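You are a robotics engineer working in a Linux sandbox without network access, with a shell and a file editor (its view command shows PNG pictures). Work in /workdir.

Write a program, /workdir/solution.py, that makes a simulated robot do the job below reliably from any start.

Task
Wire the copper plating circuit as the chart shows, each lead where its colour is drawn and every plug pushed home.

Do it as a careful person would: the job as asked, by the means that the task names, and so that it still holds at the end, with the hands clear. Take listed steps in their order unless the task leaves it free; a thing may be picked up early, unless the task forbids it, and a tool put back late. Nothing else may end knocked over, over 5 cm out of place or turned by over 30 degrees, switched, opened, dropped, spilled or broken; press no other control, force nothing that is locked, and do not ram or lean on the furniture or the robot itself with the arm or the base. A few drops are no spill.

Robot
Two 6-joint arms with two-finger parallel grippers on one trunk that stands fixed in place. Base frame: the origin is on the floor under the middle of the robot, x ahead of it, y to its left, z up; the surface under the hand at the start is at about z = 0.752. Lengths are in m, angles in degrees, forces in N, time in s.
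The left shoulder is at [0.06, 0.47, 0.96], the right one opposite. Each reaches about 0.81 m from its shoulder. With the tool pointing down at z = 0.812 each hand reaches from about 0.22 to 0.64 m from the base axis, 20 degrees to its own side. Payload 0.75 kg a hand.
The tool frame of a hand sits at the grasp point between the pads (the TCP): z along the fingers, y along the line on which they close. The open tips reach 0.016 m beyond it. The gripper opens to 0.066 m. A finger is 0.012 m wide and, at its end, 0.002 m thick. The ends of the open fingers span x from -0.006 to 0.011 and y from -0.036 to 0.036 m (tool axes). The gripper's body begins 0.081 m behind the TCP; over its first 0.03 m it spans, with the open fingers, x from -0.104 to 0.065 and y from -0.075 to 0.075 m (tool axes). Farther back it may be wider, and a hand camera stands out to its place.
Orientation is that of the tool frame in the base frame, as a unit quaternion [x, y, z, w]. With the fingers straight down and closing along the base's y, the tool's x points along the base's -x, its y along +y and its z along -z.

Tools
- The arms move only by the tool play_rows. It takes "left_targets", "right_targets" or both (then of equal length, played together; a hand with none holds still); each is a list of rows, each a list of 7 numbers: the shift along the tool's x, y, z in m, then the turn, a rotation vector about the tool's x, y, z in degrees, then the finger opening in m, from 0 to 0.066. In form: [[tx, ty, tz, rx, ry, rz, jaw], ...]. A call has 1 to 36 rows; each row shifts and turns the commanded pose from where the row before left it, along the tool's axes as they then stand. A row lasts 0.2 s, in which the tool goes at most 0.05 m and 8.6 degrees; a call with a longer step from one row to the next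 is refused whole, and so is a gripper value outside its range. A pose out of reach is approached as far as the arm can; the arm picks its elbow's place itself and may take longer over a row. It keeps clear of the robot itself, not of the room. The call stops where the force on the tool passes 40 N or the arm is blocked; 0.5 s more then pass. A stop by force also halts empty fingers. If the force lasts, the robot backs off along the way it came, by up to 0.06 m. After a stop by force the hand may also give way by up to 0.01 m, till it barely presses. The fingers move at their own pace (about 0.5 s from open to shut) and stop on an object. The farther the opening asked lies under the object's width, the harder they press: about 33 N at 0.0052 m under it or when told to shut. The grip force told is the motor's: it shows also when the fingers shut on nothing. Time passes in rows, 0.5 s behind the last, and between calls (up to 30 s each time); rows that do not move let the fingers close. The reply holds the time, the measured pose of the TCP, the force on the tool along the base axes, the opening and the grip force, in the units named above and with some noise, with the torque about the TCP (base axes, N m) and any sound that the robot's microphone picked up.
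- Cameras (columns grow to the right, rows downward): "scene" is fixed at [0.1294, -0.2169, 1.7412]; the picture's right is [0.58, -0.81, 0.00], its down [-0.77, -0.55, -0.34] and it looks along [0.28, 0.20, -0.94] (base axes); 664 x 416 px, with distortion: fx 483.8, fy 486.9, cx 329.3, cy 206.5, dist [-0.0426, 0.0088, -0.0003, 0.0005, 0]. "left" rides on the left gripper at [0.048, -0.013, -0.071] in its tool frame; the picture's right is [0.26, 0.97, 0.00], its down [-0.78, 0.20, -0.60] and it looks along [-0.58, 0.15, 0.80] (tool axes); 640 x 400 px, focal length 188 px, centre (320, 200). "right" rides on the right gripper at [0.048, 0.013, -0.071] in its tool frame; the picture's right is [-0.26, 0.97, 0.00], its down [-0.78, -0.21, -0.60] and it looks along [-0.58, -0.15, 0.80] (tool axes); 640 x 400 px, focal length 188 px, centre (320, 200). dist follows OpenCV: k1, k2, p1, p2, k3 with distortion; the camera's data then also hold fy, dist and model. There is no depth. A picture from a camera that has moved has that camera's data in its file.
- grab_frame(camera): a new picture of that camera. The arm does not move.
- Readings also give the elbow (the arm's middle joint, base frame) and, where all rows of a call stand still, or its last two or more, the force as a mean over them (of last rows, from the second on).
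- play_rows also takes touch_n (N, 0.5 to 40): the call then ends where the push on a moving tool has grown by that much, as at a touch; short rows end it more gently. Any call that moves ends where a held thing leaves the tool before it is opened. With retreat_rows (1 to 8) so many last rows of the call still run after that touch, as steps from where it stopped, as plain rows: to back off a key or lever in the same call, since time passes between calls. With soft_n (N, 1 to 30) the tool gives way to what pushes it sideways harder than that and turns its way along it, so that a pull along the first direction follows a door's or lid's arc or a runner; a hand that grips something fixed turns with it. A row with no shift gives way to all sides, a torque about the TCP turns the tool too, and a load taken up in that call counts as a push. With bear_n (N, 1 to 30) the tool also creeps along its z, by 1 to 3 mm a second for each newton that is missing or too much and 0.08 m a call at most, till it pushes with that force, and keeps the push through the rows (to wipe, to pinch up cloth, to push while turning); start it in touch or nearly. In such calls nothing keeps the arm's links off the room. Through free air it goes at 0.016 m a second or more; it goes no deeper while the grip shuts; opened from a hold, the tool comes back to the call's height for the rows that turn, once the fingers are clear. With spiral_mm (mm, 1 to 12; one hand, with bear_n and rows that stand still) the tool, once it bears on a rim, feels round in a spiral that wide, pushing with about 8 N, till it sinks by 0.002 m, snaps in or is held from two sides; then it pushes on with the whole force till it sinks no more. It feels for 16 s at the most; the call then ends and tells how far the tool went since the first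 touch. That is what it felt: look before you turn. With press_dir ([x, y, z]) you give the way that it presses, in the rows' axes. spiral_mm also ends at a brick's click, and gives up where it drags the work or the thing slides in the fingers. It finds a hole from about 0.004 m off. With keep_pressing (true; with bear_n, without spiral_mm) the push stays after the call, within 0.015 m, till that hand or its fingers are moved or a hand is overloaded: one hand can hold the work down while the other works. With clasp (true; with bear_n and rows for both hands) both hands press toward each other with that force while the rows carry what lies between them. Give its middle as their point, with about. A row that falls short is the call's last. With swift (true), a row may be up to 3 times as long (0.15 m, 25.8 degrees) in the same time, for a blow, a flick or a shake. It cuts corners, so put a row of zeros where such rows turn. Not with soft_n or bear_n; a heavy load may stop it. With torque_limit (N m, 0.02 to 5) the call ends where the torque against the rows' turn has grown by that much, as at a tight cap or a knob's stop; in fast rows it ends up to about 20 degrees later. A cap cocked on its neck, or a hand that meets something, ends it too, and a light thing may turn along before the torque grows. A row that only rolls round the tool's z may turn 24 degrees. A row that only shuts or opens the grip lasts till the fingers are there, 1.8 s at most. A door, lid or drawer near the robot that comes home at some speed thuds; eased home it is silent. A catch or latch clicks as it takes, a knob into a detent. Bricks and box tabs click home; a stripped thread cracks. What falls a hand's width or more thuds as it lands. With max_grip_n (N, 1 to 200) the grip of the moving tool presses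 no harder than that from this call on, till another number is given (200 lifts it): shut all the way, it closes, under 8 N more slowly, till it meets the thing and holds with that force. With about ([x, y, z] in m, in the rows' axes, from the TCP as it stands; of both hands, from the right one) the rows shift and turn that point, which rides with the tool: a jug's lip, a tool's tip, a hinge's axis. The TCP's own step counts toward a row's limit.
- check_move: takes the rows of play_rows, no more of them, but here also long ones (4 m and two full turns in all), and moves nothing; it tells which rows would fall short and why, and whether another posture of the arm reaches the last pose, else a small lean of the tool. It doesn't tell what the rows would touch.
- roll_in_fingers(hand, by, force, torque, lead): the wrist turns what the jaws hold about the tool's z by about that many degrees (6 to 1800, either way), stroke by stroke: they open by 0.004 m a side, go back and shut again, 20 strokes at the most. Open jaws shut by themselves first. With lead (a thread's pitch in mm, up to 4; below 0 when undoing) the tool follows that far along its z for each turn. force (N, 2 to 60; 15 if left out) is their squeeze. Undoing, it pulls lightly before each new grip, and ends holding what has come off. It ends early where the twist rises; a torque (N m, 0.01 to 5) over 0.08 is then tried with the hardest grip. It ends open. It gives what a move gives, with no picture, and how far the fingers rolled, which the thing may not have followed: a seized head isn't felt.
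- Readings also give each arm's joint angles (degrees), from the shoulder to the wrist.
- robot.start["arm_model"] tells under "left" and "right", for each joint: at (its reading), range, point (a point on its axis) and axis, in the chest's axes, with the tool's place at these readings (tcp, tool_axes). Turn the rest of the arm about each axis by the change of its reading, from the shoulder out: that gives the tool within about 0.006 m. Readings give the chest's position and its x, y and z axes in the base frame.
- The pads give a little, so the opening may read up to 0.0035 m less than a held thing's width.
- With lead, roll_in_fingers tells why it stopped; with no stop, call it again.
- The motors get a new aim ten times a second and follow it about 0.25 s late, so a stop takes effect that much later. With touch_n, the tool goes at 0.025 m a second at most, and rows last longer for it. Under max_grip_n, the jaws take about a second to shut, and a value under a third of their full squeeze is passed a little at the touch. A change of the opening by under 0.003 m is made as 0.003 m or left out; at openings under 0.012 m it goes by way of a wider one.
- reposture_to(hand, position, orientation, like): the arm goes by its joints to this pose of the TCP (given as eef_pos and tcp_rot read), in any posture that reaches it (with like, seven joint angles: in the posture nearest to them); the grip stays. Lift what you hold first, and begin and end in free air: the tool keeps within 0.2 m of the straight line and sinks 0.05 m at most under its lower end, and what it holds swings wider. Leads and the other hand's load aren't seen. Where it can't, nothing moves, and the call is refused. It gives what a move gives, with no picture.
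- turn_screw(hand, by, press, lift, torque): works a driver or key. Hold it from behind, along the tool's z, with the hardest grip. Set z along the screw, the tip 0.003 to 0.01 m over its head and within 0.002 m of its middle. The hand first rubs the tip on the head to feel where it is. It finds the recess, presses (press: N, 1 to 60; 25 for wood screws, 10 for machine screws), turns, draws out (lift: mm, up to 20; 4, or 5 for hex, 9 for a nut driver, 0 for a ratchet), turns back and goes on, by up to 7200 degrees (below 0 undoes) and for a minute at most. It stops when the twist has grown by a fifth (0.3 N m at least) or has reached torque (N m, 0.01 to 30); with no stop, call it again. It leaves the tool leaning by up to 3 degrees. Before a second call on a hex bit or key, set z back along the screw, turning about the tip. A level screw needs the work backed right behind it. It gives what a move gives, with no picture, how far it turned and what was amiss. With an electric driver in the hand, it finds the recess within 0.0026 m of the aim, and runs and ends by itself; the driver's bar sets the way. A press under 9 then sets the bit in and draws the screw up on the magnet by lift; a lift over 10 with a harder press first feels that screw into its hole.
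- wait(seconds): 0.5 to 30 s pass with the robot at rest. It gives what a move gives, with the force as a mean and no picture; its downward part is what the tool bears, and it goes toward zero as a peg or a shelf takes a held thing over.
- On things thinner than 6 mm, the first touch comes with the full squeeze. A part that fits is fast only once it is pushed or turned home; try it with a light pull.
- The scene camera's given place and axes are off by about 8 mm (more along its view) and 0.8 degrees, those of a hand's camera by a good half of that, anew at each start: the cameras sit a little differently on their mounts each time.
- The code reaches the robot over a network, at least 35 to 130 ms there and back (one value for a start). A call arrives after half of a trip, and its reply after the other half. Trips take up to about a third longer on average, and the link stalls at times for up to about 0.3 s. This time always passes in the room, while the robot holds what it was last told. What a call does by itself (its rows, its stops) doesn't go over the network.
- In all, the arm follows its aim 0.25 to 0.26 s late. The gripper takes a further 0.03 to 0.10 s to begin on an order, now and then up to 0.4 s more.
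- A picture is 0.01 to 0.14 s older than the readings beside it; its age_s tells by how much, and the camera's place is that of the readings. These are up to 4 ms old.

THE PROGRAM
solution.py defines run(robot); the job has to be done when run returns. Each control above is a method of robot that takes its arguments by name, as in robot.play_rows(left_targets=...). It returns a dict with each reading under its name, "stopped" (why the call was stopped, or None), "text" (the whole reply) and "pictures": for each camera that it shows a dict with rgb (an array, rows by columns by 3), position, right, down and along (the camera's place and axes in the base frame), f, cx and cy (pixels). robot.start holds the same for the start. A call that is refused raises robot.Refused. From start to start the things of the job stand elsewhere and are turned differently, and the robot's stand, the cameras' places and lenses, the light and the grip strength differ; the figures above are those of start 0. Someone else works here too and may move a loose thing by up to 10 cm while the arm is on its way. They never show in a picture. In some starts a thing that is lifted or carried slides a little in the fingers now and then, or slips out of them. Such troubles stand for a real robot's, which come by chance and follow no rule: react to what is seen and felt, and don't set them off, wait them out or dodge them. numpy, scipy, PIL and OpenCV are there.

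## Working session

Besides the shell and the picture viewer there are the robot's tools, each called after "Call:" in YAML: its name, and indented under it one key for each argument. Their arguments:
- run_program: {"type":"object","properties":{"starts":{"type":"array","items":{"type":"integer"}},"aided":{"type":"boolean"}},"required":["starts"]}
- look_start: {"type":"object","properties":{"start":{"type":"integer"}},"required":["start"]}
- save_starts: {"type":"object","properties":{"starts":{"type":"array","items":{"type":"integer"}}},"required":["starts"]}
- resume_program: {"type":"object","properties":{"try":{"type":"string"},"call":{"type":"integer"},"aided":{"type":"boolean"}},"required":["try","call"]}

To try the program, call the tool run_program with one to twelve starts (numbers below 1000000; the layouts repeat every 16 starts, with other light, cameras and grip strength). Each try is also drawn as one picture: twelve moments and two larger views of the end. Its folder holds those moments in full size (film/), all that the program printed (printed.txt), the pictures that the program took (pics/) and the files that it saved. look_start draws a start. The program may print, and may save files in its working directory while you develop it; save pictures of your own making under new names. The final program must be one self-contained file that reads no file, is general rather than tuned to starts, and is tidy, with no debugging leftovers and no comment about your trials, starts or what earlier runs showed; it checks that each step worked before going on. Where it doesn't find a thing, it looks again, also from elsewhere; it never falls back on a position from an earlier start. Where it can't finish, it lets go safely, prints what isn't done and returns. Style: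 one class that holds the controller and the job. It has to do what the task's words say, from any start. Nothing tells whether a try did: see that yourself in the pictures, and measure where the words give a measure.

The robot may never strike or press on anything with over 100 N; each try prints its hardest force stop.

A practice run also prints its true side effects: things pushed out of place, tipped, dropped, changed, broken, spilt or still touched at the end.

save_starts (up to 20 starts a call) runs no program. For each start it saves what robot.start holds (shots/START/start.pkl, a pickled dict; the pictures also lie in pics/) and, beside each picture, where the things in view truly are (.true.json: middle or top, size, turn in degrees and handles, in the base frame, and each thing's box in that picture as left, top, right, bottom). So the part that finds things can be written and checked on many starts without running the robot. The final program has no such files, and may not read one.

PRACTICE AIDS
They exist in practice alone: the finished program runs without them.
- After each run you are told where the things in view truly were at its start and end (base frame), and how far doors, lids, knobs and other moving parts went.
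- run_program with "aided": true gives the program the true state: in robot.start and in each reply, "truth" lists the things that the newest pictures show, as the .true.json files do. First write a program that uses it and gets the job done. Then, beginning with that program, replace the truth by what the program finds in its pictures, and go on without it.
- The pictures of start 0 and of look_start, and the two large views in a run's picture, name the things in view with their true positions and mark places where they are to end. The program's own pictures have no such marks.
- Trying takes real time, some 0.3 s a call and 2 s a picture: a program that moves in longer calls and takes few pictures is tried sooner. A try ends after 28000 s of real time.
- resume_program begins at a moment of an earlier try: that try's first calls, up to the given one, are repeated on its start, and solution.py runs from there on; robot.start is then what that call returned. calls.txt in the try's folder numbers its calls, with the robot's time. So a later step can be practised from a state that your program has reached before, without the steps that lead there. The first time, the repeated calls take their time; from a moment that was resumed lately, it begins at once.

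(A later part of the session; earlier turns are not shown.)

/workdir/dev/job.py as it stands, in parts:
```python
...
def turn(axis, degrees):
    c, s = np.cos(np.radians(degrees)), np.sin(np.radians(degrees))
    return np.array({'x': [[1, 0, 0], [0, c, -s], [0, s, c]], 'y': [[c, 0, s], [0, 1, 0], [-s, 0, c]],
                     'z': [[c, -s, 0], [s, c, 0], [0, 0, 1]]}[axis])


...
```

```bash
cd /workdir; cat dev/src/d_plan.py dev/src/e_job.py
```

```text
# ---------------------------------------------------------------- room for the hand

GRIP_POINT, GRIP_BACK = np.array([2.0, 0.0, 11.5]) * MM, 17 * MM
SIDEWAYS = np.array([0.0, 1.0, 0.0])
BEST_ANGLE, MOST_ANGLE = 53, 66
PICK_JAW, RELEASE_JAW, LOOSE_JAW, HELD_WIDTH = 0.034, 0.028, 0.0165, 0.0123
# The hand keeps out of the chart behind the board and of the equipment to the right of the leads.
KEEP_OUT = np.array([[(0.19, -0.33, 0), (1, 0.33, 0.06)], [(0.22, -0.33, 0), (1, 0.33, 0.3)],
                     [(-0.17, -1, 0), (0.25, -0.405, 0.045)], [(-0.17, -1, 0), (0.25, -0.44, 0.08)]])


def box_points(low, high):
    """Points on the faces of a box that is given in millimetres."""
    lines = [np.linspace(a, b, int((b - a) / 13) + 2) for a, b in zip(low, high)]
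    points = np.stack(np.meshgrid(*lines), -1).reshape(-1, 3)
    return points[((points == low) | (points == high)).any(1)] * MM


HAND_POINTS = np.concatenate([box_points((-19, -75, -101), (19, 75, -71)), box_points((-104, -22, -135), (-30, 22, -96)),
                              box_points((-30, -30, -230), (30, 30, -101))])
CAMERA_POINTS = box_points((30, -24, -92), (65, 0, -66))


def hand_points(hand, width):
    edges = [finger_points(edge, width, side) for side in (-1, 1) for edge in ('AM', 'BC', 'AF', 'CI', 'MN', 'NK', 'CP')]
    fingers = [a + (b - a) * share for a, b in edges for share in (0.25, 0.5, 0.75, 1)]
    return np.concatenate([HAND_POINTS, CAMERA_POINTS * [1, SIDE[hand], 1], fingers])


def clearance(points, standing):
    """The least distance from the points to the board, the plugs that stand in the given sockets and the table."""
    plugs = [SOCKETS[name] + np.array([(-7, -7, 0), (7, 7, 48)]) * MM for name in standing]
    boxes = np.array([*BLOCKS.values(), *KEEP_OUT, *plugs])
    gaps = np.maximum(boxes[:, 0] - points[:, None], points[:, None] - boxes[:, 1])
    return min((norm(np.maximum(gaps, 0), axis=2) + np.minimum(gaps.max(2), 0)).min(), points[:, 2].min())


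def grip_frame(angle):
    """A plug's frame in the tool frame, when its pin stands at this angle to the fingers."""
    axis = turn('y', angle) @ UP
    return plug_frame(GRIP_POINT + axis * GRIP_BACK, axis, SIDEWAYS)


def grip_angle(frame):
    return np.degrees(np.arctan2(frame[0, 0], frame[2, 0]))


def upright_frame(place, yaw):
    return plug_frame(place, -UP, turn('z', yaw) @ SIDEWAYS)

# ---------------------------------------------------------------- the robot and the job

# Spread of the unknowns of an arm: the board's pose, then each joint's offset and its change with the joint's angle.
MODEL_SPREAD = np.r_[0.03, 0.035, 0.008, 0.012, 0.012, 0.04, [2.5] * 6, [0.012] * 6]
VIEW_SPREAD = np.array([1.5 * MM] * 3 + [0.005] * 3)
# By how much friction keeps each joint behind its command when it goes up and when it goes down.
LAG_RISING = np.array([-0.15, -0.7, -0.4, -0.2, -0.15, -0.2])
LAG_FALLING = np.array([0.15, 1.8, 0.4, 0.2, 0.25, 0.2])
# Degrees by which each joint gives per newton metre.
COMPLIANCE = np.array([0.2, 0.25, 0.2, 0.55, 0.33, 0.6])
TRAVEL_HEIGHT = 0.2
# From where the left hand looks for plugs, and mirrored the right one: x, y, z and the tool's pitch.
LOOKOUTS = ((-0.02, 0.26, 0.17, -20), (0.03, 0.3, 0.17, -5), (-0.1, 0.34, 0.15, -20), (-0.04, 0.08, 0.22, -10),
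            (0.06, 0.1, 0.22, 0), (-0.13, 0.1, 0.2, -15))


class Wiring:
    def __init__(self, robot):
        self.robot, self.reading = robot, robot.start
        self.arms = [SimpleNamespace(hand=hand, command=self.read_tool(hand), jaw=WIDE, mount=nominal_mount(hand),
                                     board=None, errors=np.zeros(18), covariance=np.eye(18), held=None) for hand in SIDE]
        self.standing, self.home, self.last_seen = set(), set(), {}

    # ---- where the arms truly are

    def read_tool(self, hand):
        return pose(Rotation.from_quat(self.reading[hand + '_tcp_rot']).as_matrix(), self.reading[hand + '_eef_pos'])

    def joints(self, arm):
        return inverse(arm.hand, self.read_tool(arm.hand))

    def width(self, arm):
        return self.reading[arm.hand + '_gripper_width']

    @staticmethod
    def calibration(arm, q, errors):
        """The board's pose in the base frame, and what has to be added to the joint readings q."""
        errors, s = errors * MODEL_SPREAD, SIDE[arm.hand]
        return arm.board @ twist(errors[:6]), errors[6:12] + errors[12:] * (q - [-45 * s, 25, 90, 0, 70, -45 * s])

    def tool_at(self, arm, q, errors=None):
        board, offsets = self.calibration(arm, q, arm.errors if errors is None else errors)
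        return inv(board) @ forward(arm.hand, q + offsets)

    def tool(self, arm):
        return self.tool_at(arm, self.joints(arm))

    def joints_for(self, arm, tool):
        q = inverse(arm.hand, self.calibration(arm, np.zeros(6), arm.errors)[0] @ tool)
        return q - self.calibration(arm, q, arm.errors)[1]

    def predict_camera(self, arm):
        """The camera's pose by the arm's model, its slopes over the model's unknowns, and its covariance."""
        q = self.joints(arm)
        camera = self.tool_at(arm, q) @ arm.mount
        slopes = np.stack([untwist(inv(camera) @ self.tool_at(arm, q, arm.errors + step) @ arm.mount) * 1e3
                           for step in np.eye(18) * 1e-3], 1)
        return camera, slopes, slopes @ arm.covariance @ slopes.T + np.diag(VIEW_SPREAD ** 2)

    def place_view(self, arm, view, learn=True):
        """Gives a view its camera pose; where it shows the board, the arm's model learns from it."""
        view.camera, slopes, covariance = self.predict_camera(arm)
        fit = fit_board(view, view.camera, np.linalg.cholesky(covariance))
        view.fit, view.anchored = fit, fit is not None and fit.quality > 0.24 + 0.02 * min(fit.surprise, 6) and fit.surprise < 30
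        if view.anchored:
            view.camera = view.camera @ twist(fit.twist)
            if learn:
                gain = arm.covariance @ slopes.T @ inv(covariance)
                arm.errors = arm.errors + gain @ fit.twist
                arm.covariance = arm.covariance - gain @ (covariance - fit.covariance) @ gain.T
        view.tool = view.camera @ inv(arm.mount)
        return view

    def look(self, arm):
        view = make_view(self.robot.grab_frame(camera=arm.hand)['pictures'][arm.hand])
        mask_fingers(view, arm.mount, self.width(arm))
        return self.place_view(arm, view)

    def find_board(self, arm, view):
        arm.mount, _, quality = fit_mount(view, arm.hand, self.width(arm))
        mask_fingers(view, arm.mount, self.width(arm))
        scores = {}
        for y in (-0.24, -0.16, -0.08, 0.0, 0.08, 0.16):
            arm.board = pose(np.eye(3), [0.44, y, 0.74])
            if self.place_view(arm, view, learn=False).anchored:
                scores[y] = view.fit.score
        arm.board = pose(np.eye(3), [0.44, max(scores, key=scores.get), 0.74])
        return self.place_view(arm, view)

    # ---- moving

    def play(self, arm, commands):
        """Sends the arm through commanded poses in the base frame."""
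        for first in range(0, len(commands), 36):
            rows = []
            for command in commands[first:first + 36]:
                step, arm.command = untwist(inv(arm.command) @ command), command
                rows.append([*map(float, step[:3]), *map(float, np.degrees(step[3:])), float(arm.jaw)])
            self.reading = self.robot.play_rows(**{arm.hand + '_targets': rows})
            if self.reading['stopped'] or 'out of reach' in self.reading['text']:
                arm.command = self.read_tool(arm.hand)
                raise RuntimeError(f'the {arm.hand} arm was stopped: {self.reading["stopped"] or "out of reach"}')

    def play_joints(self, arm, path, rest=0):
        commands = [arm.command]
        for q in path:
            last, step = commands[-1], untwist(inv(commands[-1]) @ forward(arm.hand, q))
            count = int(max(norm(step[:3]) / 0.045, np.degrees(norm(step[3:])) / 8.2)) + 1
            commands += [last @ twist(step * (i + 1) / count) for i in range(count)]
        self.play(arm, commands[1:] + commands[-1:] * rest)

    def move(self, arm, *tools, speed=0.16, rest=0):
        """Moves the true tool through poses along straight lines, leading each joint by its friction."""
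        q = self.joints(arm)
        here, path = self.tool_at(arm, q), [q]
        for tool in tools:
            start, end = path[-1], self.joints_for(arm, tool)
            count = int(max(norm(tool[:3, 3] - here[:3, 3]) / (0.2 * speed), np.abs(end - start).max() / 5.5)) + 1
            for share in (np.arange(count) + 1) / count:
                turned = self.tool_at(arm, start + (end - start) * share)[:3, :3]
                path.append(self.joints_for(arm, pose(turned, here[:3, 3] + (tool[:3, 3] - here[:3, 3]) * share)))
            here = tool
        lag, led = np.clip(q - inverse(arm.hand, arm.command), LAG_RISING - 0.4, LAG_FALLING + 0.4), []
        for before, after in zip(path, path[1:]):
            change = after - before
            full = np.where(change > 0, np.minimum(lag, LAG_RISING), np.maximum(lag, LAG_FALLING))
            lag = lag + (full - lag) * np.minimum(np.abs(change) / 0.25, 1)
            led.append(after - lag)
        self.play_joints(arm, led, rest)

    def settle(self, arm, tool, tolerance, tries=3):
        for _ in range(tries):
            if norm((self.tool(arm) - tool)[:2, 3]) > tolerance:
                self.move(arm, tool, rest=1)

    def relax(self, arm):
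        """Takes the load off the hand where it stands."""
        self.play_joints(arm, [self.joints(arm) - (LAG_RISING + LAG_FALLING) / 2], rest=1)

    def set_jaw(self, arm, width):
        arm.jaw = width
        self.play(arm, [arm.command] * 4)

    def travel(self, arm, goal, height=TRAVEL_HEIGHT):
        """Swings the arm by its joints to a pose, climbing steeply to a safe height in between."""
        start, first, last = self.tool(arm), self.joints(arm), self.joints_for(arm, goal)
        count = int(np.abs(last - first).max() / 5) + 2
        tools = []
        for share in np.arange(1, count) / count:
            q = first + (last - first) * share
            here = self.tool_at(arm, q)[:3, 3]
            floor = min(height, *(end[2, 3] + 2 * norm(here[:2] - end[:2, 3]) for end in (start, goal)))
            while self.tool_at(arm, q)[2, 3] < floor:
                q[1] -= 0.3
            tools.append(self.tool_at(arm, q))
        self.move(arm, *tools, goal, rest=1)

    def park(self, arm):
        goal = pose(pointing(0, 0), [-0.1, 0.36 * SIDE[arm.hand], 0.28])
        if norm(self.tool(arm)[:3, 3] - goal[:3, 3]) > 0.02:
            self.travel(arm, goal)

    def take_turn(self, arm):
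        for other in self.arms:
            if other is not arm:
                self.park(other)

    # ---- planning

    def comfort(self, arm, tool, jaw, margin, but=None):
        """How well a pose and the way down to it suit an arm: below zero if they do not."""
        margin = min(joint_margin(self.joints_for(arm, shifted(tool, z * UP))) for z in (0, 0.06)) - margin
        if margin < 0:
            return margin
        room = clearance(apply(tool, hand_points(arm.hand, jaw)), self.standing - {but}) - 4 * MM
        low, high = sorted((min(margin / 12, 1), min(room / (8 * MM), 1)))
        return low if low < 0 else low + 0.3 * high

    def plan_pick(self, arm, plug):
        """The grip angle nearest to the best one with which the arm can take a lying plug, or None."""
        for angle in range(BEST_ANGLE, 94, 4):
            if self.comfort(arm, plug_frame(plug.place, plug.axis) @ inv(grip_frame(angle)), PICK_JAW, 2) >= 0:
                return angle

    def plan_socket(self, arm, grip, name):
        """The best heading of the hand for a plug that stands in a socket, or None."""
        scores = {yaw: self.comfort(arm, upright_frame(SOCKETS[name], yaw) @ inv(grip), RELEASE_JAW, 7, name)
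                  for yaw in range(-55, 56, 5)}
        return max((yaw for yaw in scores if scores[yaw] >= 0), key=lambda yaw: scores[yaw] - abs(yaw) / 200, default=None)

    def plan_rest(self, arm, plug, view):
        """A bare place on the table, near to where a plug lay, from which it can be taken with the best grip."""
        spots = np.mgrid[-0.18:0.021:0.02, 0.21:0.371:0.02, -20:61:10].reshape(3, -1).T * [1, *[SIDE[arm.hand]] * 2]
        frames = [plug_frame(np.array([x, y, RADIUS]), turn('z', yaw) @ [-1, 0, 0]) for x, y, yaw in spots]
        cost = (norm(spots[:, :2] - plug.place[:2], axis=1) + 0.3 * MM * np.abs(spots[:, 2] - 15 * SIDE[arm.hand])
                + 2 * clutter(view, frames, plug))
        for frame in (frames[i] for i in np.argsort(cost)):
            if (self.comfort(arm, frame @ inv(grip_frame(BEST_ANGLE)), LOOSE_JAW, 5) > 0.5
                    and self.comfort(arm, frame @ inv(arm.held.frame), LOOSE_JAW, 2) >= 0):
                return frame
        return plug_frame(plug.place, plug.axis)

    # ---- finding and picking up

    def look_out(self, arm, x, y, z, pitch):
        self.take_turn(arm)
        arm.jaw, tool = WIDE, pose(pointing(0, pitch), [x, y * SIDE[arm.hand], z])
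        while self.joints_for(arm, tool)[2] < JOINT_LOW[2] + 15:
            tool = shifted(tool, [-0.01, 0.01 * SIDE[arm.hand], 0])
        self.travel(arm, tool)
        return self.look(arm)

    def find_plug(self, colour):
        """A loose plug of that colour, the arm that can take it and the view in which it was seen."""
        arms = sorted(self.arms, key=lambda arm: -SIDE[arm.hand] * self.last_seen.get(colour, UP)[1])
        for arm, lookout in [(arm, lookout) for arm in arms for lookout in LOOKOUTS]:
            view = self.look_out(arm, *lookout)
            plugs = find_plugs(view, colour)
            for plug in plugs:
                self.note('seen', plug)
            for plug in sorted(plugs, key=lambda plug: abs(plug.place[1])):
                for taker in (arm, *self.arms):
                    if self.plan_pick(taker, plug):
                        self.last_seen[colour] = plug.place
                        return taker, plug, view
        raise RuntimeError(f'no {colour} plug was found within reach')

    def pick_up(self, arm, plug):
        self.take_turn(arm)
        arm.jaw = PICK_JAW
        for height in (0.07, 0.025):
            angle = self.plan_pick(arm, plug)
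            if angle is None:
                raise RuntimeError('there is no room to take the plug')
            self.travel(arm, shifted(plug_frame(plug.place, plug.axis) @ inv(grip_frame(angle)), height * UP), 0.12)
            view = self.look(arm)
            plug = fit_lying(view, plug.colour, plug.place, plug.axis)
            self.note('hover', angle, plug)
            if not plug.sure:
                raise RuntimeError('the plug is not where it was')
        grasp = plug_frame(plug.place, plug.axis) @ inv(grip_frame(angle))
        for height in (7 * MM, 0.5 * MM):
            self.move(arm, shifted(grasp, height * UP), speed=0.05, rest=1)
        self.grip(arm, plug)
        self.move(arm, shifted(grasp, 0.06 * UP), rest=1)
        self.measure_grip(arm, [self.look(arm)])
        return plug

    def grip(self, arm, plug):
        """Shuts the fingers on a plug, which they centre and line up."""
        frame = inv(self.tool(arm)) @ plug.frame
        self.set_jaw(arm, 0)
        if abs(self.width(arm) - HELD_WIDTH) > MM:
            raise RuntimeError('the fingers did not get the plug')
        arm.held = SimpleNamespace(colour=plug.colour,
                                   frame=plug_frame(frame[:3, 3] * [1, 0, 1], unit(frame[:3, 0] * [1, 0, 1]), SIDEWAYS))
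        self.note('expected', arm.held)

    def measure_grip(self, arm, views):
        if abs(self.width(arm) - HELD_WIDTH) > MM:
            raise RuntimeError('the plug has slipped')
        close = [SimpleNamespace(**{**vars(view), 'camera': arm.mount, 'free': np.ones_like(view.free)}) for view in views]
        for view in close:
            mask_fingers(view, arm.mount, self.width(arm), margin=0)
        plug = fit_held(close, arm.held.colour, arm.held.frame, HELD_SPREAD)
        arm.held.frame, arm.held.quality = plug_frame(plug.place, plug.axis, SIDEWAYS), plug.quality
        self.note('held', arm.held)

    def lay_down(self, arm, frame, jaw):
        """Puts the held plug on the table and opens the fingers that far."""
        tool = frame @ inv(arm.held.frame)
        self.travel(arm, shifted(tool, 0.05 * UP), 0.07 if self.tool(arm)[2, 3] < 0.1 else TRAVEL_HEIGHT)
        self.move(arm, shifted(tool, MM * UP), speed=0.06, rest=1)
        held, arm.held = arm.held, None
        frame = self.tool(arm) @ held.frame
        self.set_jaw(arm, jaw)
        return SimpleNamespace(colour=held.colour, frame=plug_frame(frame[:3, 3] * [1, 1, 0] + RADIUS * UP,
                                                                    unit(frame[:3, 0] * [1, 1, 0])))

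    def mend_grip(self, arm, frame):
        """Rests the plug on the table between loose fingers, which keep its cord from turning it, and takes it anew."""
        plug = self.lay_down(arm, frame, LOOSE_JAW)
        grasp = plug.frame @ inv(grip_frame(BEST_ANGLE))
        self.move(arm, shifted(self.tool(arm), MM * UP), shifted(grasp, MM * UP), rest=1)
        self.grip(arm, plug)
        self.move(arm, shifted(grasp, 0.06 * UP), rest=1)
        self.measure_grip(arm, [self.look(arm)])

    def fetch(self, colour, names):
        """Picks up a plug so that it can go into one of these sockets; gives the arm and the first such socket."""
        arm, plug, view = self.find_plug(colour)
        plug = self.pick_up(arm, plug)
        names = [name for name in names if self.plan_socket(arm, grip_frame(BEST_ANGLE + 2), name) is not None]
        for _ in range(3):
            if grip_angle(arm.held.frame) < MOST_ANGLE and self.plan_socket(arm, arm.held.frame, names[0]) is not None:
                return arm, names[0]
            self.mend_grip(arm, self.plan_rest(arm, plug, view))
        raise RuntimeError('no grip on the plug suits its socket')

    def regrip(self, colour, name, goal):
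        """Takes hold of the plug that stands in a socket, with an arm that can also reach the goal socket."""
        grip = grip_frame(BEST_ANGLE + 2)
        arms = [arm for arm in self.arms if None not in (self.plan_socket(arm, grip, place) for place in (name, goal))]
        if not arms:
            raise RuntimeError(f'no arm reaches both {name} and {goal}')
        arm = max(arms, key=lambda arm: SIDE[arm.hand] * SOCKETS[goal][1])
        self.take_turn(arm)
        arm.jaw, yaw = PICK_JAW, self.plan_socket(arm, grip, name)
        tool = upright_frame(SOCKETS[name] + 8 * MM * UP, yaw) @ inv(grip)
        for back, up in ((0.04, 0.04), (0.03, 0.005)):
            self.travel(arm, shifted(tool, up * UP - back * tool[:3, 2]))
            plug = fit_standing(self.look(arm), colour, SOCKETS[name])
            self.note('standing', plug)
        if not plug.sure:
            self.standing.discard(name)
            raise RuntimeError(f'the plug is no longer in {name}')
        tool = upright_frame(plug.place, yaw) @ inv(grip)
        self.move(arm, tool, speed=0.05, rest=1)
        self.settle(arm, tool, 1.5 * MM)
        self.grip(arm, plug)
        return arm

    # ---- plugging in

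    def tip(self, arm):
        return apply(self.tool(arm) @ arm.held.frame, [PIN, 0, 0])

    def over(self, arm, tip, yaw):
        """The tool pose that holds the plug upright with its tip at a point."""
        return upright_frame(tip + PIN * UP, yaw) @ inv(arm.held.frame)

    def press(self, arm, line, floor, force):
        """Pushes the plug straight down from the tool pose `line`: to the floor, to that force, or till it snaps in."""
        point, sunk = apply(arm.held.frame, [PIN, 0, 0]), 0
        for _ in range(30):
            q, tool = self.joints(arm), self.tool(arm)
            level = shifted(line, (tool[2, 3] - line[2, 3]) * UP)
            aligned = self.joints_for(arm, level)
            sink = self.joints_for(arm, shifted(level, -MM * UP)) - aligned
            lever = np.array([apply(forward(arm.hand, q + step) - forward(arm.hand, q), point)[2]
                              for step in np.eye(6) * 0.01]) * 100
            bend = -COMPLIANCE * lever / (COMPLIANCE @ lever ** 2) * MM
            self.play_joints(arm, [inverse(arm.hand, arm.command) + sink * sunk + bend * (3 - sunk) + 0.5 * (aligned - q)])
            sunk = np.clip((tool[2, 3] - self.tool(arm)[2, 3]) / MM, 0, 4)
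            self.note('press', self.tip(arm) - min(SOCKETS.values(), key=lambda p: norm(p - self.tip(arm))), np.degrees(untwist(self.tool(arm) @ inv(line))[3:]))
            if 'snap' in self.reading['text']:
                return True
            if self.tip(arm)[2] < floor or (self.reading[arm.hand + '_ft_force'][2] > force and sunk < 0.5):
                break
        return False

    def find_hole(self, arm, socket, yaw):
        """Sets the tip down, each time where the hole is most likely to be, until it sinks in."""
        spots = np.mgrid[-6:6.1:0.5, -6:6.1:0.5, 0:1].reshape(3, -1).T * MM
        along = unit((self.tip(arm) - (self.tool(arm) @ arm.mount)[:3, 3]) * [1, 1, 0])
        likely = np.exp(-0.5 * ((spots @ along / (1.5 * MM)) ** 2 + (spots @ np.cross(along, UP) / MM) ** 2)) + 0.003
        reach = np.exp(-0.5 * (norm(spots[:, None] - spots, axis=2) / MM) ** 2)
        for _ in range(12):
            aim = socket + spots[(reach @ likely).argmax()]
            for height in (6 * MM, 1.5 * MM):
                self.move(arm, self.over(arm, aim + height * UP, yaw), speed=0.03)
            self.note('peck', aim - socket, self.tip(arm) - socket)
            self.press(arm, self.over(arm, aim, yaw), socket[2] - 3.5 * MM, 7)
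            tip = self.tip(arm) - socket
            self.note('pecked', tip)
            if tip[2] < -3 * MM:
                return
            likely *= 1 - 0.9 * np.exp(-(norm(spots[:, :2] - tip[:2], axis=1) / (1.4 * MM)) ** 4)
            self.move(arm, shifted(self.tool(arm), 11 * MM * UP), speed=0.05)
        raise RuntimeError('the pin did not find the hole')

    def stand_in(self, arm, name):
        """Carries the held plug to a socket and gets its pin into the hole."""
        socket, yaw = SOCKETS[name], self.plan_socket(arm, arm.held.frame, name)
        self.travel(arm, self.over(arm, socket + 45 * MM * UP, yaw))
        views = [self.look(arm)]
        self.measure_grip(arm, views)
        for height in (26 * MM, 12 * MM):
            self.move(arm, self.over(arm, socket + height * UP, yaw), speed=0.06, rest=1)
            views.append(self.look(arm))
            self.measure_grip(arm, views)
        self.find_hole(arm, socket, yaw)
        self.standing.add(name)

    def push_in(self, arm, name, depth):
        """Pushes the plug down its socket, lets go and looks whether it is home."""
        colour = arm.held.colour
        snapped = self.press(arm, self.tool(arm), SOCKETS[name][2] - depth, 26)
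        self.relax(arm)
        self.set_jaw(arm, RELEASE_JAW)
        arm.held, tool = None, self.tool(arm)
        self.move(arm, shifted(tool, -0.035 * tool[:3, 2] + 0.01 * UP), speed=0.08, rest=1)
        plug = fit_standing(self.look(arm), colour, SOCKETS[name])
        self.note('standing', snapped, plug)
        if snapped or (plug.sure and plug.gap < 1.5 * MM):
            self.home.add(name)

    # ---- the job

    def next_step(self, colour):
        """Gets one of a lead's plugs a step nearer to home."""
        empty = [name for name in CHART[colour] if name not in self.standing]
        loose = [name for name in CHART[colour] if name in self.standing - self.home]
        if loose:
            name = CHART[colour][0] if CHART[colour][0] in empty else loose[0]
            arm = self.regrip(colour, loose[0], name)
            if name != loose[0]:
                self.move(arm, shifted(self.tool(arm), 0.04 * UP), speed=0.04, rest=1)
                self.standing.discard(loose[0])
                self.stand_in(arm, name)
        else:
            arm, name = self.fetch(colour, empty)
            self.stand_in(arm, name)
        self.push_in(arm, name, 2 * PIN if loose or name == empty[0] else PIN / 2)

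    def start(self):
        for arm in self.arms:
            self.find_board(arm, make_view(self.robot.start['pictures'][arm.hand]))
        for arm in self.arms[::-1]:
            view = self.look_out(arm, *LOOKOUTS[0])
            for colour in CHART:
                for plug in find_plugs(view, colour)[::-1]:
                    self.note('seen', plug)
                    self.last_seen[colour] = plug.place
```

```bash
cd /workdir; cat dev/dbg.py dev/head_full.py dev/mont.py dev/t4.py dev/t17.py; cat solution.py; ls runs; nproc; free -g
```

```text
import sys,pickle,time; sys.path.insert(0,'/workdir/dev')
from job import *
np.set_printoptions(precision=1,suppress=True,linewidth=200)
def mm(v): return np.round(np.asarray(v)*1000,1)
class Tap:
    def __init__(s,robot): s.r=robot;s.start=robot.start;s.Refused=robot.Refused;s.n=0;s.pic=None
    def __getattr__(s,name):
        def call(**kw):
            s.n+=1;o=getattr(s.r,name)(**kw)
            if name=='grab_frame': s.pic=o['pictures'][kw['camera']];s.truth=o.get('truth')
            return o
        return call
class Debug(Wiring):
    verbose=True
    def __init__(s,robot):
        super().__init__(Tap(robot));s.views=[];s.hist=[]
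    def note(s,*w):
        out=[]
        for x in w:
            if isinstance(x,SimpleNamespace) and hasattr(x,'place'): x=show(x)+(' gap %.1f'%(x.gap*1e3) if hasattr(x,'gap') else '')
            elif isinstance(x,SimpleNamespace):
                a=x.frame[:3,0];x='%s %s ang %.1f lean %.1f q %.2f'%(x.colour,mm(x.frame[:3,3]),np.degrees(np.arctan2(a[0],a[2])),np.degrees(a[1]),getattr(x,'quality',0))
            elif isinstance(x,np.ndarray) and not(w[0]=='press' and x is w[-1]): x=mm(x)
            out.append(x)
        if w[0] in('press','peck'):
            h=s.hist[-1];r=h['r'];out+=['lag',h['q']-h['qc'],'F',r[h['hand']+'_ft_force'],r[h['hand']+'_gripper_width']]
        print('  *',*out)
    def press(s,*a,**k):
        v,s.verbose=s.verbose,False
        try: return super().press(*a,**k)
        finally: s.verbose=v
    def checkpoint(s,name):
        print('CHECKPOINT',name,s.robot.n)
        pickle.dump({k:v for k,v in vars(s).items() if k not in('robot','views','hist','reading')},open('state_%d.pkl'%s.robot.n,'wb'))
    def play(s,arm,commands,**kw):
        err=None
        try: super().play(arm,commands,**kw)
        except RuntimeError as e: err=e
        ok=err is None;h=arm.hand;r=s.reading
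        s.hist.append(dict(n=s.robot.n,hand=h,command=arm.command,q=s.joints(arm),qc=inverse(h,arm.command),tool=s.tool(arm),r={k:v for k,v in r.items() if k not in('pictures','truth')}))
        extra=[l for l in r['text'].split('\n') if not l.startswith(('left_','right_','chest','clock')) and 'joints allow' not in l]
        if s.verbose or extra or not ok: print('#%d'%s.robot.n,h,len(commands),'t',r['clock'],'at',mm(s.tool(arm)[:3,3]),'lag',np.round(s.joints(arm)-inverse(h,arm.command),1),'F',r[h+'_ft_force'],'w',r[h+'_gripper_width'],r[h+'_finger_force'],kw or '',r['stopped'] or '',extra or '')
        if err: raise err
    def move(s,arm,*tools,**kw):
        ok=super().move(arm,*tools,**kw)
        if s.verbose>1: print('     miss',mm(s.tool(arm)[:3,3]-tools[-1][:3,3]),np.degrees(untwist(s.tool(arm)@inv(tools[-1]))[3:]),'q',np.round(s.joints(arm)))
        return ok
    def look(s,arm,*a,**k):
        v=super().look(arm,*a,**k);f=v.fit
        print('#%d'%s.robot.n,'look',len(s.views),arm.hand,v.anchored,f and 'q %.2f n %d s %.1f %s %s'%(f.quality,f.count,f.surprise,mm(f.twist[:3]),np.degrees(f.twist[3:])))
        v.index=len(s.views)
        if s.robot.truth:
            B=s.calibration(arm,np.zeros(6),arm.errors)[0][:3,3];B=np.array([.4185 if B[0]<.443 else .4685,round(B[1]/.05)*.05,.74])
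            near=[t for t in s.robot.truth if 'plug' in t['name'] and norm(np.array(t['centre'])-B-v.tool[:3,3])<.09]
            print('       truth',' | '.join('%s %s yaw %d tilt %d'%(t['name'][:3],mm(np.array(t['centre'])-B),t['yaw']+90,t['tilt']) for t in near),'; tool pitch %.1f'%np.degrees(np.arccos(-v.tool[2,2])),
               ('held centre %s'%mm(apply(v.tool@arm.held.frame,[-.0115,0,0])) if arm.held else ''))
        s.views.append(dict(pic=s.robot.pic,truth=s.robot.truth,hand=arm.hand,camera=v.camera,mount=arm.mount,width=s.width(arm),call=s.robot.n,anchored=v.anchored,held=arm.held and dict(vars(arm.held)),standing=set(s.standing),model=s.tool(arm)))
        return v
    def save(s): pickle.dump(s.views,open('views.pkl','wb'));pickle.dump(s.hist,open('hist.pkl','wb'))
def restore(d):
    v=make_view(d['pic']);v.camera=d['camera'];v.tool=d['camera']@inv(d['mount']);mask_fingers(v,d['mount'],d['width']);return v
def show(p):
    if not hasattr(p,'quality'): return str(p)
    return '%s %s yaw %.1f pitch %.1f q %.2f sh %.2f like %.2f'%(p.colour,mm(p.place),np.degrees(np.arctan2(-p.axis[1],-p.axis[0])),np.degrees(np.arcsin(p.axis[2])),p.quality,p.shown,getattr(p,'likeness',0))
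import sys, glob
sys.path.insert(0, '/workdir/dev')
from dbg import *
RESUME = None
def run(robot):
    c = Debug(robot)
    try: go(c, robot)
    finally: c.save()
def go(c, robot):
    if RESUME:
        vars(c).update(pickle.load(open('/workdir/runs/%s/state_%d.pkl' % RESUME, 'rb'))); c.robot.n = RESUME[1]
    else: c.start()
    for colour in CHART:
        for _ in range(4):
            if set(CHART[colour]) <= c.home: break
            c.checkpoint(colour)
            c.next_step(colour)
    for a in c.arms: c.park(a)
    robot.grab_frame(camera='scene')
import sys,pickle; sys.path.insert(0,'/workdir/dev')
from dbg import *
V=pickle.load(open(sys.argv[1]+'/views.pkl','rb'));idx=eval(sys.argv[2]);crop=eval(sys.argv[3]) if len(sys.argv)>3 else (0,0,640,400,1,3)
x0,y0,x1,y1,k,n=crop
ims=[]
for i in idx:
    im=cv2.resize(V[i]['pic']['rgb'][y0:y1,x0:x1],None,fx=k,fy=k,interpolation=cv2.INTER_CUBIC);cv2.putText(im,str(i),(5,22),0,.7,(255,0,255),2);ims.append(im)
while len(ims)%n: ims.append(ims[0]*0)
cv2.imwrite('/workdir/view/a.png',np.vstack([np.hstack(ims[i:i+n]) for i in range(0,len(ims),n)])[:,:,::-1])
import sys,pickle,time,json; sys.path.insert(0,'dev')
from job import *
def overlay(view,plugs,k=2):
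    im=view.rgb.astype(np.uint8).copy(); im[view.free==0]=im[view.free==0]//2+np.uint8([60,0,60])
    im=cv2.resize(im,None,fx=k,fy=k,interpolation=cv2.INTER_CUBIC)
    for p in plugs:
        uv=project(view,view.camera,apply(p.frame,plug_outline(view,p.frame,PLUG_PARTS)[0]))
        for u in uv: cv2.circle(im,tuple(np.round((u+.5)*k-.5).astype(int)),1,(0,255,0),-1)
        cv2.putText(im,'%s %.2f %.2f'%(p.colour[:3],getattr(p,'likeness',0),p.quality),tuple(np.round(uv[-1]*k).astype(int)),0,.45,(255,0,255),1)
    return im
if __name__=='__main__':
  ims=[]
  for s in range(16):
    d=pickle.load(open(f'shots/{s}/start.pkl','rb'))
    for h in SIDE:
        t=time.time();view=make_view(d['pictures'][h]);M,S,q=fit_mount(view,h,.066);mask_fingers(view,M,.066)
        tool=pose(Rotation.from_quat(d[h+'_tcp_rot']).as_matrix(),d[h+'_eef_pos'])
        fits=[]
        for y in (-.18,-.09,0,.09):
            cam=inv(pose(np.eye(3),[.44,y,.74]))@tool@M
            R=cam[:3,:3].T;C=np.diag([.01]*3+[.045]*3)**2;C[:3,:3]+=R@np.diag([.03,.035,0])**2@R.T
            f=fit_board(view,cam,np.linalg.cholesky(C))
            if f: f.camera=cam@twist(f.twist);fits.append(f)
        f=max(fits,key=lambda f:f.score);view.camera=f.camera;t1=time.time()
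        plugs=[p for c in COLOURS for p in find_plugs(view,c)]
        print(s,h,'%.2f q %.2f n %d'%(q,f.quality,f.count),[round(g.quality,2) for g in fits],np.round((tool@M@inv(f.camera))[:3,3],3),'%.1f %.1f s'%(t1-t,time.time()-t1),[(p.colour,round(p.likeness,2),round(p.quality,2)) for p in plugs])
        ims.append(overlay(view,plugs)[:560])
  for k in range(4): cv2.imwrite(f'view/a{k}.png',np.vstack([np.hstack(ims[k*8+i*2:k*8+i*2+2]) for i in range(4)])[:,:,::-1])
import sys,pickle; sys.path.insert(0,'/workdir/dev')
from dbg import *
ims=[]
for r in ('010_start5','010_start12'):
    V=pickle.load(open(f'runs/{r}/views.pkl','rb'));v=restore(V[0])
    ims.append(np.hstack([V[0]['pic']['rgb']]+[np.repeat((colour_maps(v,c)[0]*255*(v.free>0))[...,None],3,2).astype(np.uint8) for c in('yellow','black')]))
cv2.imwrite('view/a.png',np.vstack(ims)[:,:,::-1])
import sys, glob
sys.path.insert(0, '/workdir/dev')
from dbg import *
def run(robot):
    c = Debug(robot)
    try: go(c, robot)
    finally: c.save()
def go(c, robot):
    c.start(); L, R = c.arms
    view = c.look_out(R, *LOOKOUTS[0])
    B = c.calibration(R, np.zeros(6), R.errors)[0][:3, 3]; B = np.array([.418 if B[0] < .443 else .468, round(B[1] / .05) * .05 + .001, .74])
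    t = max((t for t in c.robot.truth if t['name'] == 'black banana plug'), key=lambda t: t['centre'][1])
    a = turn('z', t['yaw'] + 90) @ [-1, 0, 0.]; p = np.array(t['centre']) - B + a * .0115; p[2] = RADIUS
    plug = fit_lying(view, 'black', p, a); c.note('truth', p, plug)
    import job
    old = job.fit_lying
    def lenient(*a):
        p = old(*a); p.sure = True; return p
    job.fit_lying = lenient
    plug = c.pick_up(R, plug)
    for name in ('supply -', 'cathode'):
        yaw = c.plan_socket(R, R.held.frame, name)
        if yaw is None: continue
        S = SOCKETS[name]
        c.travel(R, c.over(R, S + 45 * MM * UP, yaw)); views = [c.look(R)]; c.measure_grip(R, views)
        for h in (.026, .012):
            c.move(R, c.over(R, S + h * UP, yaw), speed=.06, rest=1); views.append(c.look(R)); c.measure_grip(R, views)
        if name == 'cathode' or c.plan_socket(R, R.held.frame, 'cathode') is None: break
        c.move(R, c.over(R, S + .045 * UP, yaw))
    c.find_hole(R, S, yaw); c.standing.add(name); c.push_in(R, name, 2 * PIN)
    for l in LOOKOUTS[:4]: c.look_out(R, *l)
002_start0
003_start0
004_start5
005_start5
006_start5
007_start5
008_start5
009_start5
010_start12
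010_start5
011_start100
011_start101
011_start102
011_start103
011_start104
011_start105
011_start106
011_start107
011_start108
011_start109
2
               total        used        free      shared  buff/cache   available
Mem:               3           0           3           0           0           3
Swap:              0           0           0
```

```bash
cd /workdir; cat > dev/t18.py <<'EOF'
import sys,pickle; sys.path.insert(0,'/workdir/dev')
from dbg import *
ims=[]
for s in range(100,110):
    V=pickle.load(open(f'runs/011_start{s}/views.pkl','rb'))
    print(s,len(V),[(d['hand'][0],d['anchored'],bool(d['held'])) for d in V][:3])
    ims.append(V[0]['pic']['rgb'][20:300,120:560])
ims+= [ims[0]*0]*2
cv2.imwrite('view/a.png',cv2.resize(np.vstack([np.hstack(ims[i:i+3]) for i in range(0,12,3)])[:,:,::-1],None,fx=1.4,fy=1.4,interpolation=cv2.INTER_CUBIC))
print(V[0]['truth'])
EOF
python3 dev/t18.py
```

```text
100 14 [('r', np.True_, False), ('l', np.True_, False), ('r', np.True_, False)]
101 17 [('r', np.True_, False), ('l', np.True_, False), ('r', np.True_, False)]
102 14 [('r', np.True_, False), ('l', np.True_, False), ('r', np.True_, False)]
103 17 [('r', np.True_, False), ('l', np.True_, False), ('r', np.True_, False)]
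104 14 [('r', np.True_, False), ('l', np.True_, False), ('r', np.True_, False)]
105 14 [('r', np.True_, False), ('l', np.True_, False), ('r', np.True_, False)]
106 17 [('r', np.True_, False), ('l', np.True_, False), ('r', np.True_, False)]
107 17 [('r', np.True_, False), ('l', np.True_, False), ('r', np.True_, False)]
108 17 [('r', np.True_, False), ('l', np.True_, False), ('r', np.True_, False)]
109 17 [('r', np.True_, False), ('l', np.True_, False), ('r', np.True_, False)]
[{'name': 'red test lead', 'centre': [0.519, 0.06, 0.742], 'corners': [[0.396, 0.059, 0.747], [0.616, 0.032, 0.742], [0.619, 0.062, 0.742], [0.412, 0.1, 0.747]], 'top_z': 0.747}, {'name': 'red banana plug', 'centre': [0.387, 0.109, 0.747], 'size': [0.013, 0.013, 0.057], 'yaw': -111.0, 'tilt': 90, 'foot_top_z': [0.74, 0.753]}, {'name': 'red banana plug', 'centre': [0.371, 0.068, 0.747], 'size': [0.013, 0.013, 0.057], 'yaw': -111.0, 'tilt': 90, 'foot_top_z': [0.74, 0.753]}, {'name': 'yellow test lead', 'centre': [0.525, -0.386, 0.743], 'corners': [[0.437, -0.419, 0.747], [0.555, -0.467, 0.742], [0.586, -0.331, 0.742], [0.475, -0.321, 0.742]], 'top_z': 0.747}, {'name': 'yellow banana plug', 'centre': [0.42, -0.37, 0.747], 'size': [0.013, 0.013, 0.057], 'yaw': -102.0, 'tilt': 90, 'foot_top_z': [0.74, 0.753]}, {'name': 'yellow banana plug', 'centre': [0.411, -0.413, 0.747], 'size': [0.013, 0.013, 0.057], 'yaw': -102.0, 'tilt': 90, 'foot_top_z': [0.74, 0.753]}, {'name': 'blue test lead', 'centre': [0.443, 0.18, 0.743], 'corners': [[0.326, 0.199, 0.747], [0.327, 0.155, 0.747], [0.544, 0.167, 0.742], [0.546, 0.193, 0.742]], 'top_z': 0.747}, {'name': 'blue banana plug', 'centre': [0.299, 0.199, 0.747], 'size': [0.013, 0.013, 0.057], 'yaw': -89.0, 'tilt': 90, 'foot_top_z': [0.74, 0.753]}, {'name': 'blue banana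 plug', 'centre': [0.3, 0.155, 0.747], 'size': [0.013, 0.013, 0.057], 'yaw': -89.0, 'tilt': 90, 'foot_top_z': [0.74, 0.753]}, {'name': 'black test lead', 'centre': [0.452, -0.41, 0.743], 'corners': [[0.333, -0.421, 0.747], [0.554, -0.432, 0.742], [0.556, -0.409, 0.742], [0.338, -0.377, 0.747]], 'top_z': 0.747}, {'name': 'black banana plug', 'centre': [0.311, -0.375, 0.747], 'size': [0.013, 0.013, 0.057], 'yaw': -95.0, 'tilt': 90, 'foot_top_z': [0.74, 0.753]}, {'name': 'black banana plug', 'centre': [0.307, -0.419, 0.747], 'size': [0.013, 0.013, 0.057], 'yaw': -95.0, 'tilt': 90, 'foot_top_z': [0.74, 0.753]}, {'name': 'centrifuge rotor', 'centre': [0.335, -0.625, 0.761], 'size': [0.142, 0.164, 0.042], 'yaw': -90.0, 'tilt': 0, 'foot_top_z': [0.74, 0.782]}, {'name': 'centrifuge lid', 'centre': [0.555, -0.625, 0.777], 'size': [0.19, 0.19, 0.074], 'yaw': -90.0, 'tilt': 0, 'foot_top_z': [0.74, 0.814]}, {'name': 'wiring chart', 'centre': [0.718, -0.246, 0.873], 'size': [0.42, 0.193, 0.265], 'yaw': -103.0, 'tilt': 0, 'foot_top_z': [0.74, 1.005]}, {'name': 'red bottle cap', 'centre': [0.515, 0.438, 0.76], 'size': [0.025, 0.025, 0.04], 'yaw': -90.0, 'tilt': 0, 'foot_top_z': [0.74, 0.78]}]
```

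View /workdir/view/a.png

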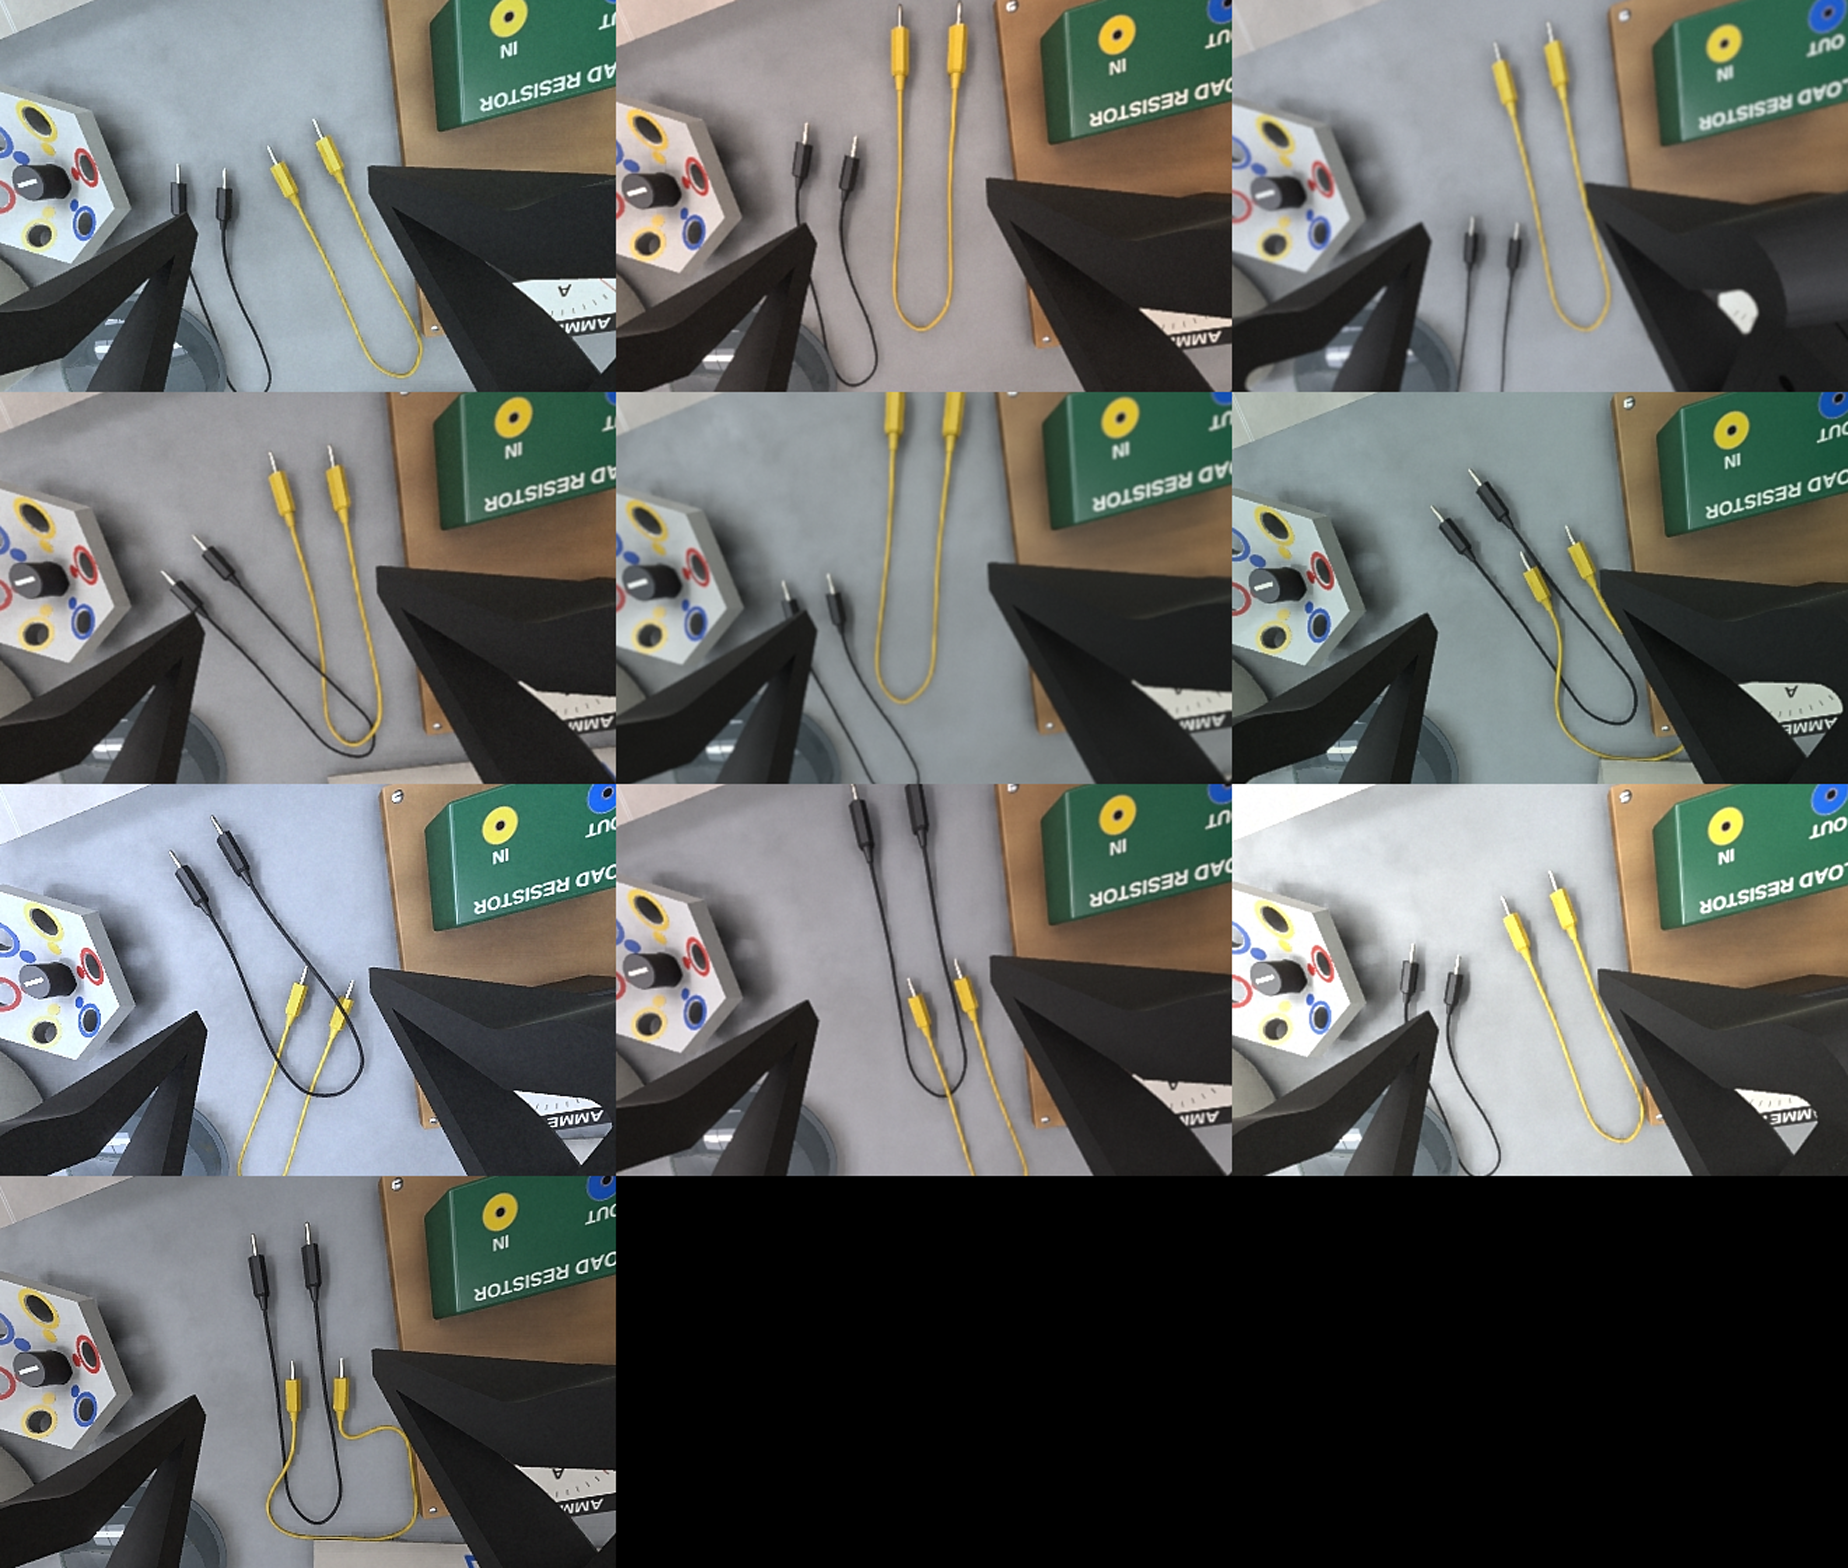

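```bash
cd /workdir; cat > dev/ev.py <<'EOF'
import sys,pickle,glob,json; sys.path.insert(0,'/workdir/dev')
from dbg import *
LAY=pickle.load(open('/workdir/dev/layouts.pkl','rb'))
def origin(run):
    V=pickle.load(open(run+'/views.pkl','rb'))
    for d in V:
        for t in d['truth'] or []:
            if t['name'].endswith('board') or 'baseboard' in t['name']: return t
def true_plugs(d,B):
    out=[]
    for t in d['truth'] or []:
        if 'banana plug' in t['name']:
            a=turn('z',t['yaw']+90)@[-1,0,0.]
            out.append(SimpleNamespace(colour=t['name'].split()[0],centre=np.array(t['centre'])-B,axis=a,tilt=t['tilt'],place=np.array(t['centre'])-B+a*.0115))
    return out
EOF
python3 - <<'EOF'
import sys; sys.path.insert(0,'/workdir/dev')
from ev import *
print(type(LAY)); print(LAY[0] if not isinstance(LAY,dict) else LAY[list(LAY)[0]])
V=pickle.load(open('/workdir/runs/011_start100/views.pkl','rb'))
for t in V[0]['truth']: print(t['name'],t['centre'])
EOF
```

```text
<class 'dict'>
{'B': array([ 0.4, -0.1,  0.7]), 'things': [{'name': 'red test lead', 'centre': [0.518, 0.173, 0.742], 'corners': [[0.396, 0.171, 0.747], [0.616, 0.145, 0.742], [0.618, 0.174, 0.742], [0.41, 0.213, 0.747]], 'top_z': 0.747, 'box': [289, 160, 336, 226]}, {'name': 'red banana plug', 'centre': [0.385, 0.221, 0.747], 'size': [0.013, 0.013, 0.057], 'yaw': -108.0, 'tilt': 90, 'foot_top_z': [0.74, 0.753], 'box': [335, 152, 352, 171]}, {'name': 'red banana plug', 'centre': [0.371, 0.179, 0.747], 'size': [0.013, 0.013, 0.057], 'yaw': -108.0, 'tilt': 90, 'foot_top_z': [0.74, 0.753], 'box': [321, 141, 337, 161]}, {'name': 'yellow test lead', 'centre': [0.406, -0.293, 0.743], 'corners': [[0.287, -0.303, 0.747], [0.504, -0.318, 0.742], [0.51, -0.292, 0.742], [0.292, -0.259, 0.747]], 'top_z':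 0.747, 'box': [54, 13, 118, 147]}, {'name': 'yellow banana plug', 'centre': [0.265, -0.257, 0.747], 'size': [0.013, 0.013, 0.057], 'yaw': -96.0, 'tilt': 90, 'foot_top_z': [0.74, 0.753], 'box': [77, 0, 95, 30]}, {'name': 'yellow banana plug', 'centre': [0.261, -0.3, 0.747], 'size': [0.013, 0.013, 0.057], 'yaw': -96.0, 'tilt': 90, 'foot_top_z': [0.74, 0.753], 'box': [45, 0, 60, 15]}, {'name': 'blue test lead', 'centre': [0.387, 0.25, 0.742], 'corners': [[0.294, 0.171, 0.747], [0.309, 0.164, 0.745], [0.469, 0.306, 0.742], [0.441, 0.328, 0.742]], 'top_z': 0.747, 'box': [330, 116, 376, 198]}, {'name': 'blue banana plug', 'centre': [0.298, 0.222, 0.747], 'size': [0.013, 0.013, 0.057], 'yaw': -126.0, 'tilt': 90, 'foot_top_z': [0.74, 0.753], 'box': [347, 117, 372, 135]}, {'name': 'blue banana plug', 'centre': [0.272, 0.187, 0.747], 'size': [0.013, 0.013, 0.057], 'yaw': -126.0, 'tilt': 90, 'foot_top_z': [0.74, 0.753], 'box': [336, 97, 362, 117]}, {'name': 'black test lead', 'centre': [0.563, -0.408, 0.742], 'corners': [[0.44, -0.419, 0.747], [0.666, -0.424, 0.742], [0.663, -0.397, 0.742], [0.453, -0.377, 0.747]], 'top_z': 0.747, 'box': [18, 94, 73, 155]}, {'name': 'black banana plug', 'centre': [0.427, -0.37, 0.747], 'size': [0.013, 0.013, 0.057], 'yaw': -106.0, 'tilt': 90, 'foot_top_z': [0.74, 0.753], 'box': [41, 79, 55, 109]}, {'name': 'black banana plug', 'centre': [0.415, -0.412, 0.747], 'size': [0.013, 0.013, 0.057], 'yaw': -106.0, 'tilt': 90, 'foot_top_z': [0.74, 0.753], 'box': [8, 63, 25, 95]}, {'name': 'wiring chart', 'centre': [0.696, -0.11, 0.873], 'size': [0.42, 0.193, 0.265], 'yaw': -90.0, 'tilt': 0, 'foot_top_z': [0.74, 1.005], 'box': [52, 213, 277, 341]}]}
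red test lead [0.405, 0.16, 0.743]
red banana plug [0.262, 0.186, 0.747]
red banana plug [0.26, 0.143, 0.747]
yellow test lead [0.517, -0.26, 0.743]
yellow banana plug [0.372, -0.273, 0.747]
yellow banana plug [0.382, -0.316, 0.747]
blue test lead [0.479, 0.286, 0.743]
blue banana plug [0.334, 0.279, 0.747]
blue banana plug [0.342, 0.235, 0.747]
black test lead [0.523, -0.413, 0.742]
black banana plug [0.39, -0.375, 0.747]
black banana plug [0.375, -0.417, 0.747]
centrifuge rotor [0.335, -0.525, 0.761]
centrifuge lid [0.555, -0.525, 0.777]
red bottle cap [0.515, 0.538, 0.76]
wiring chart [0.766, -0.088, 0.873]
```

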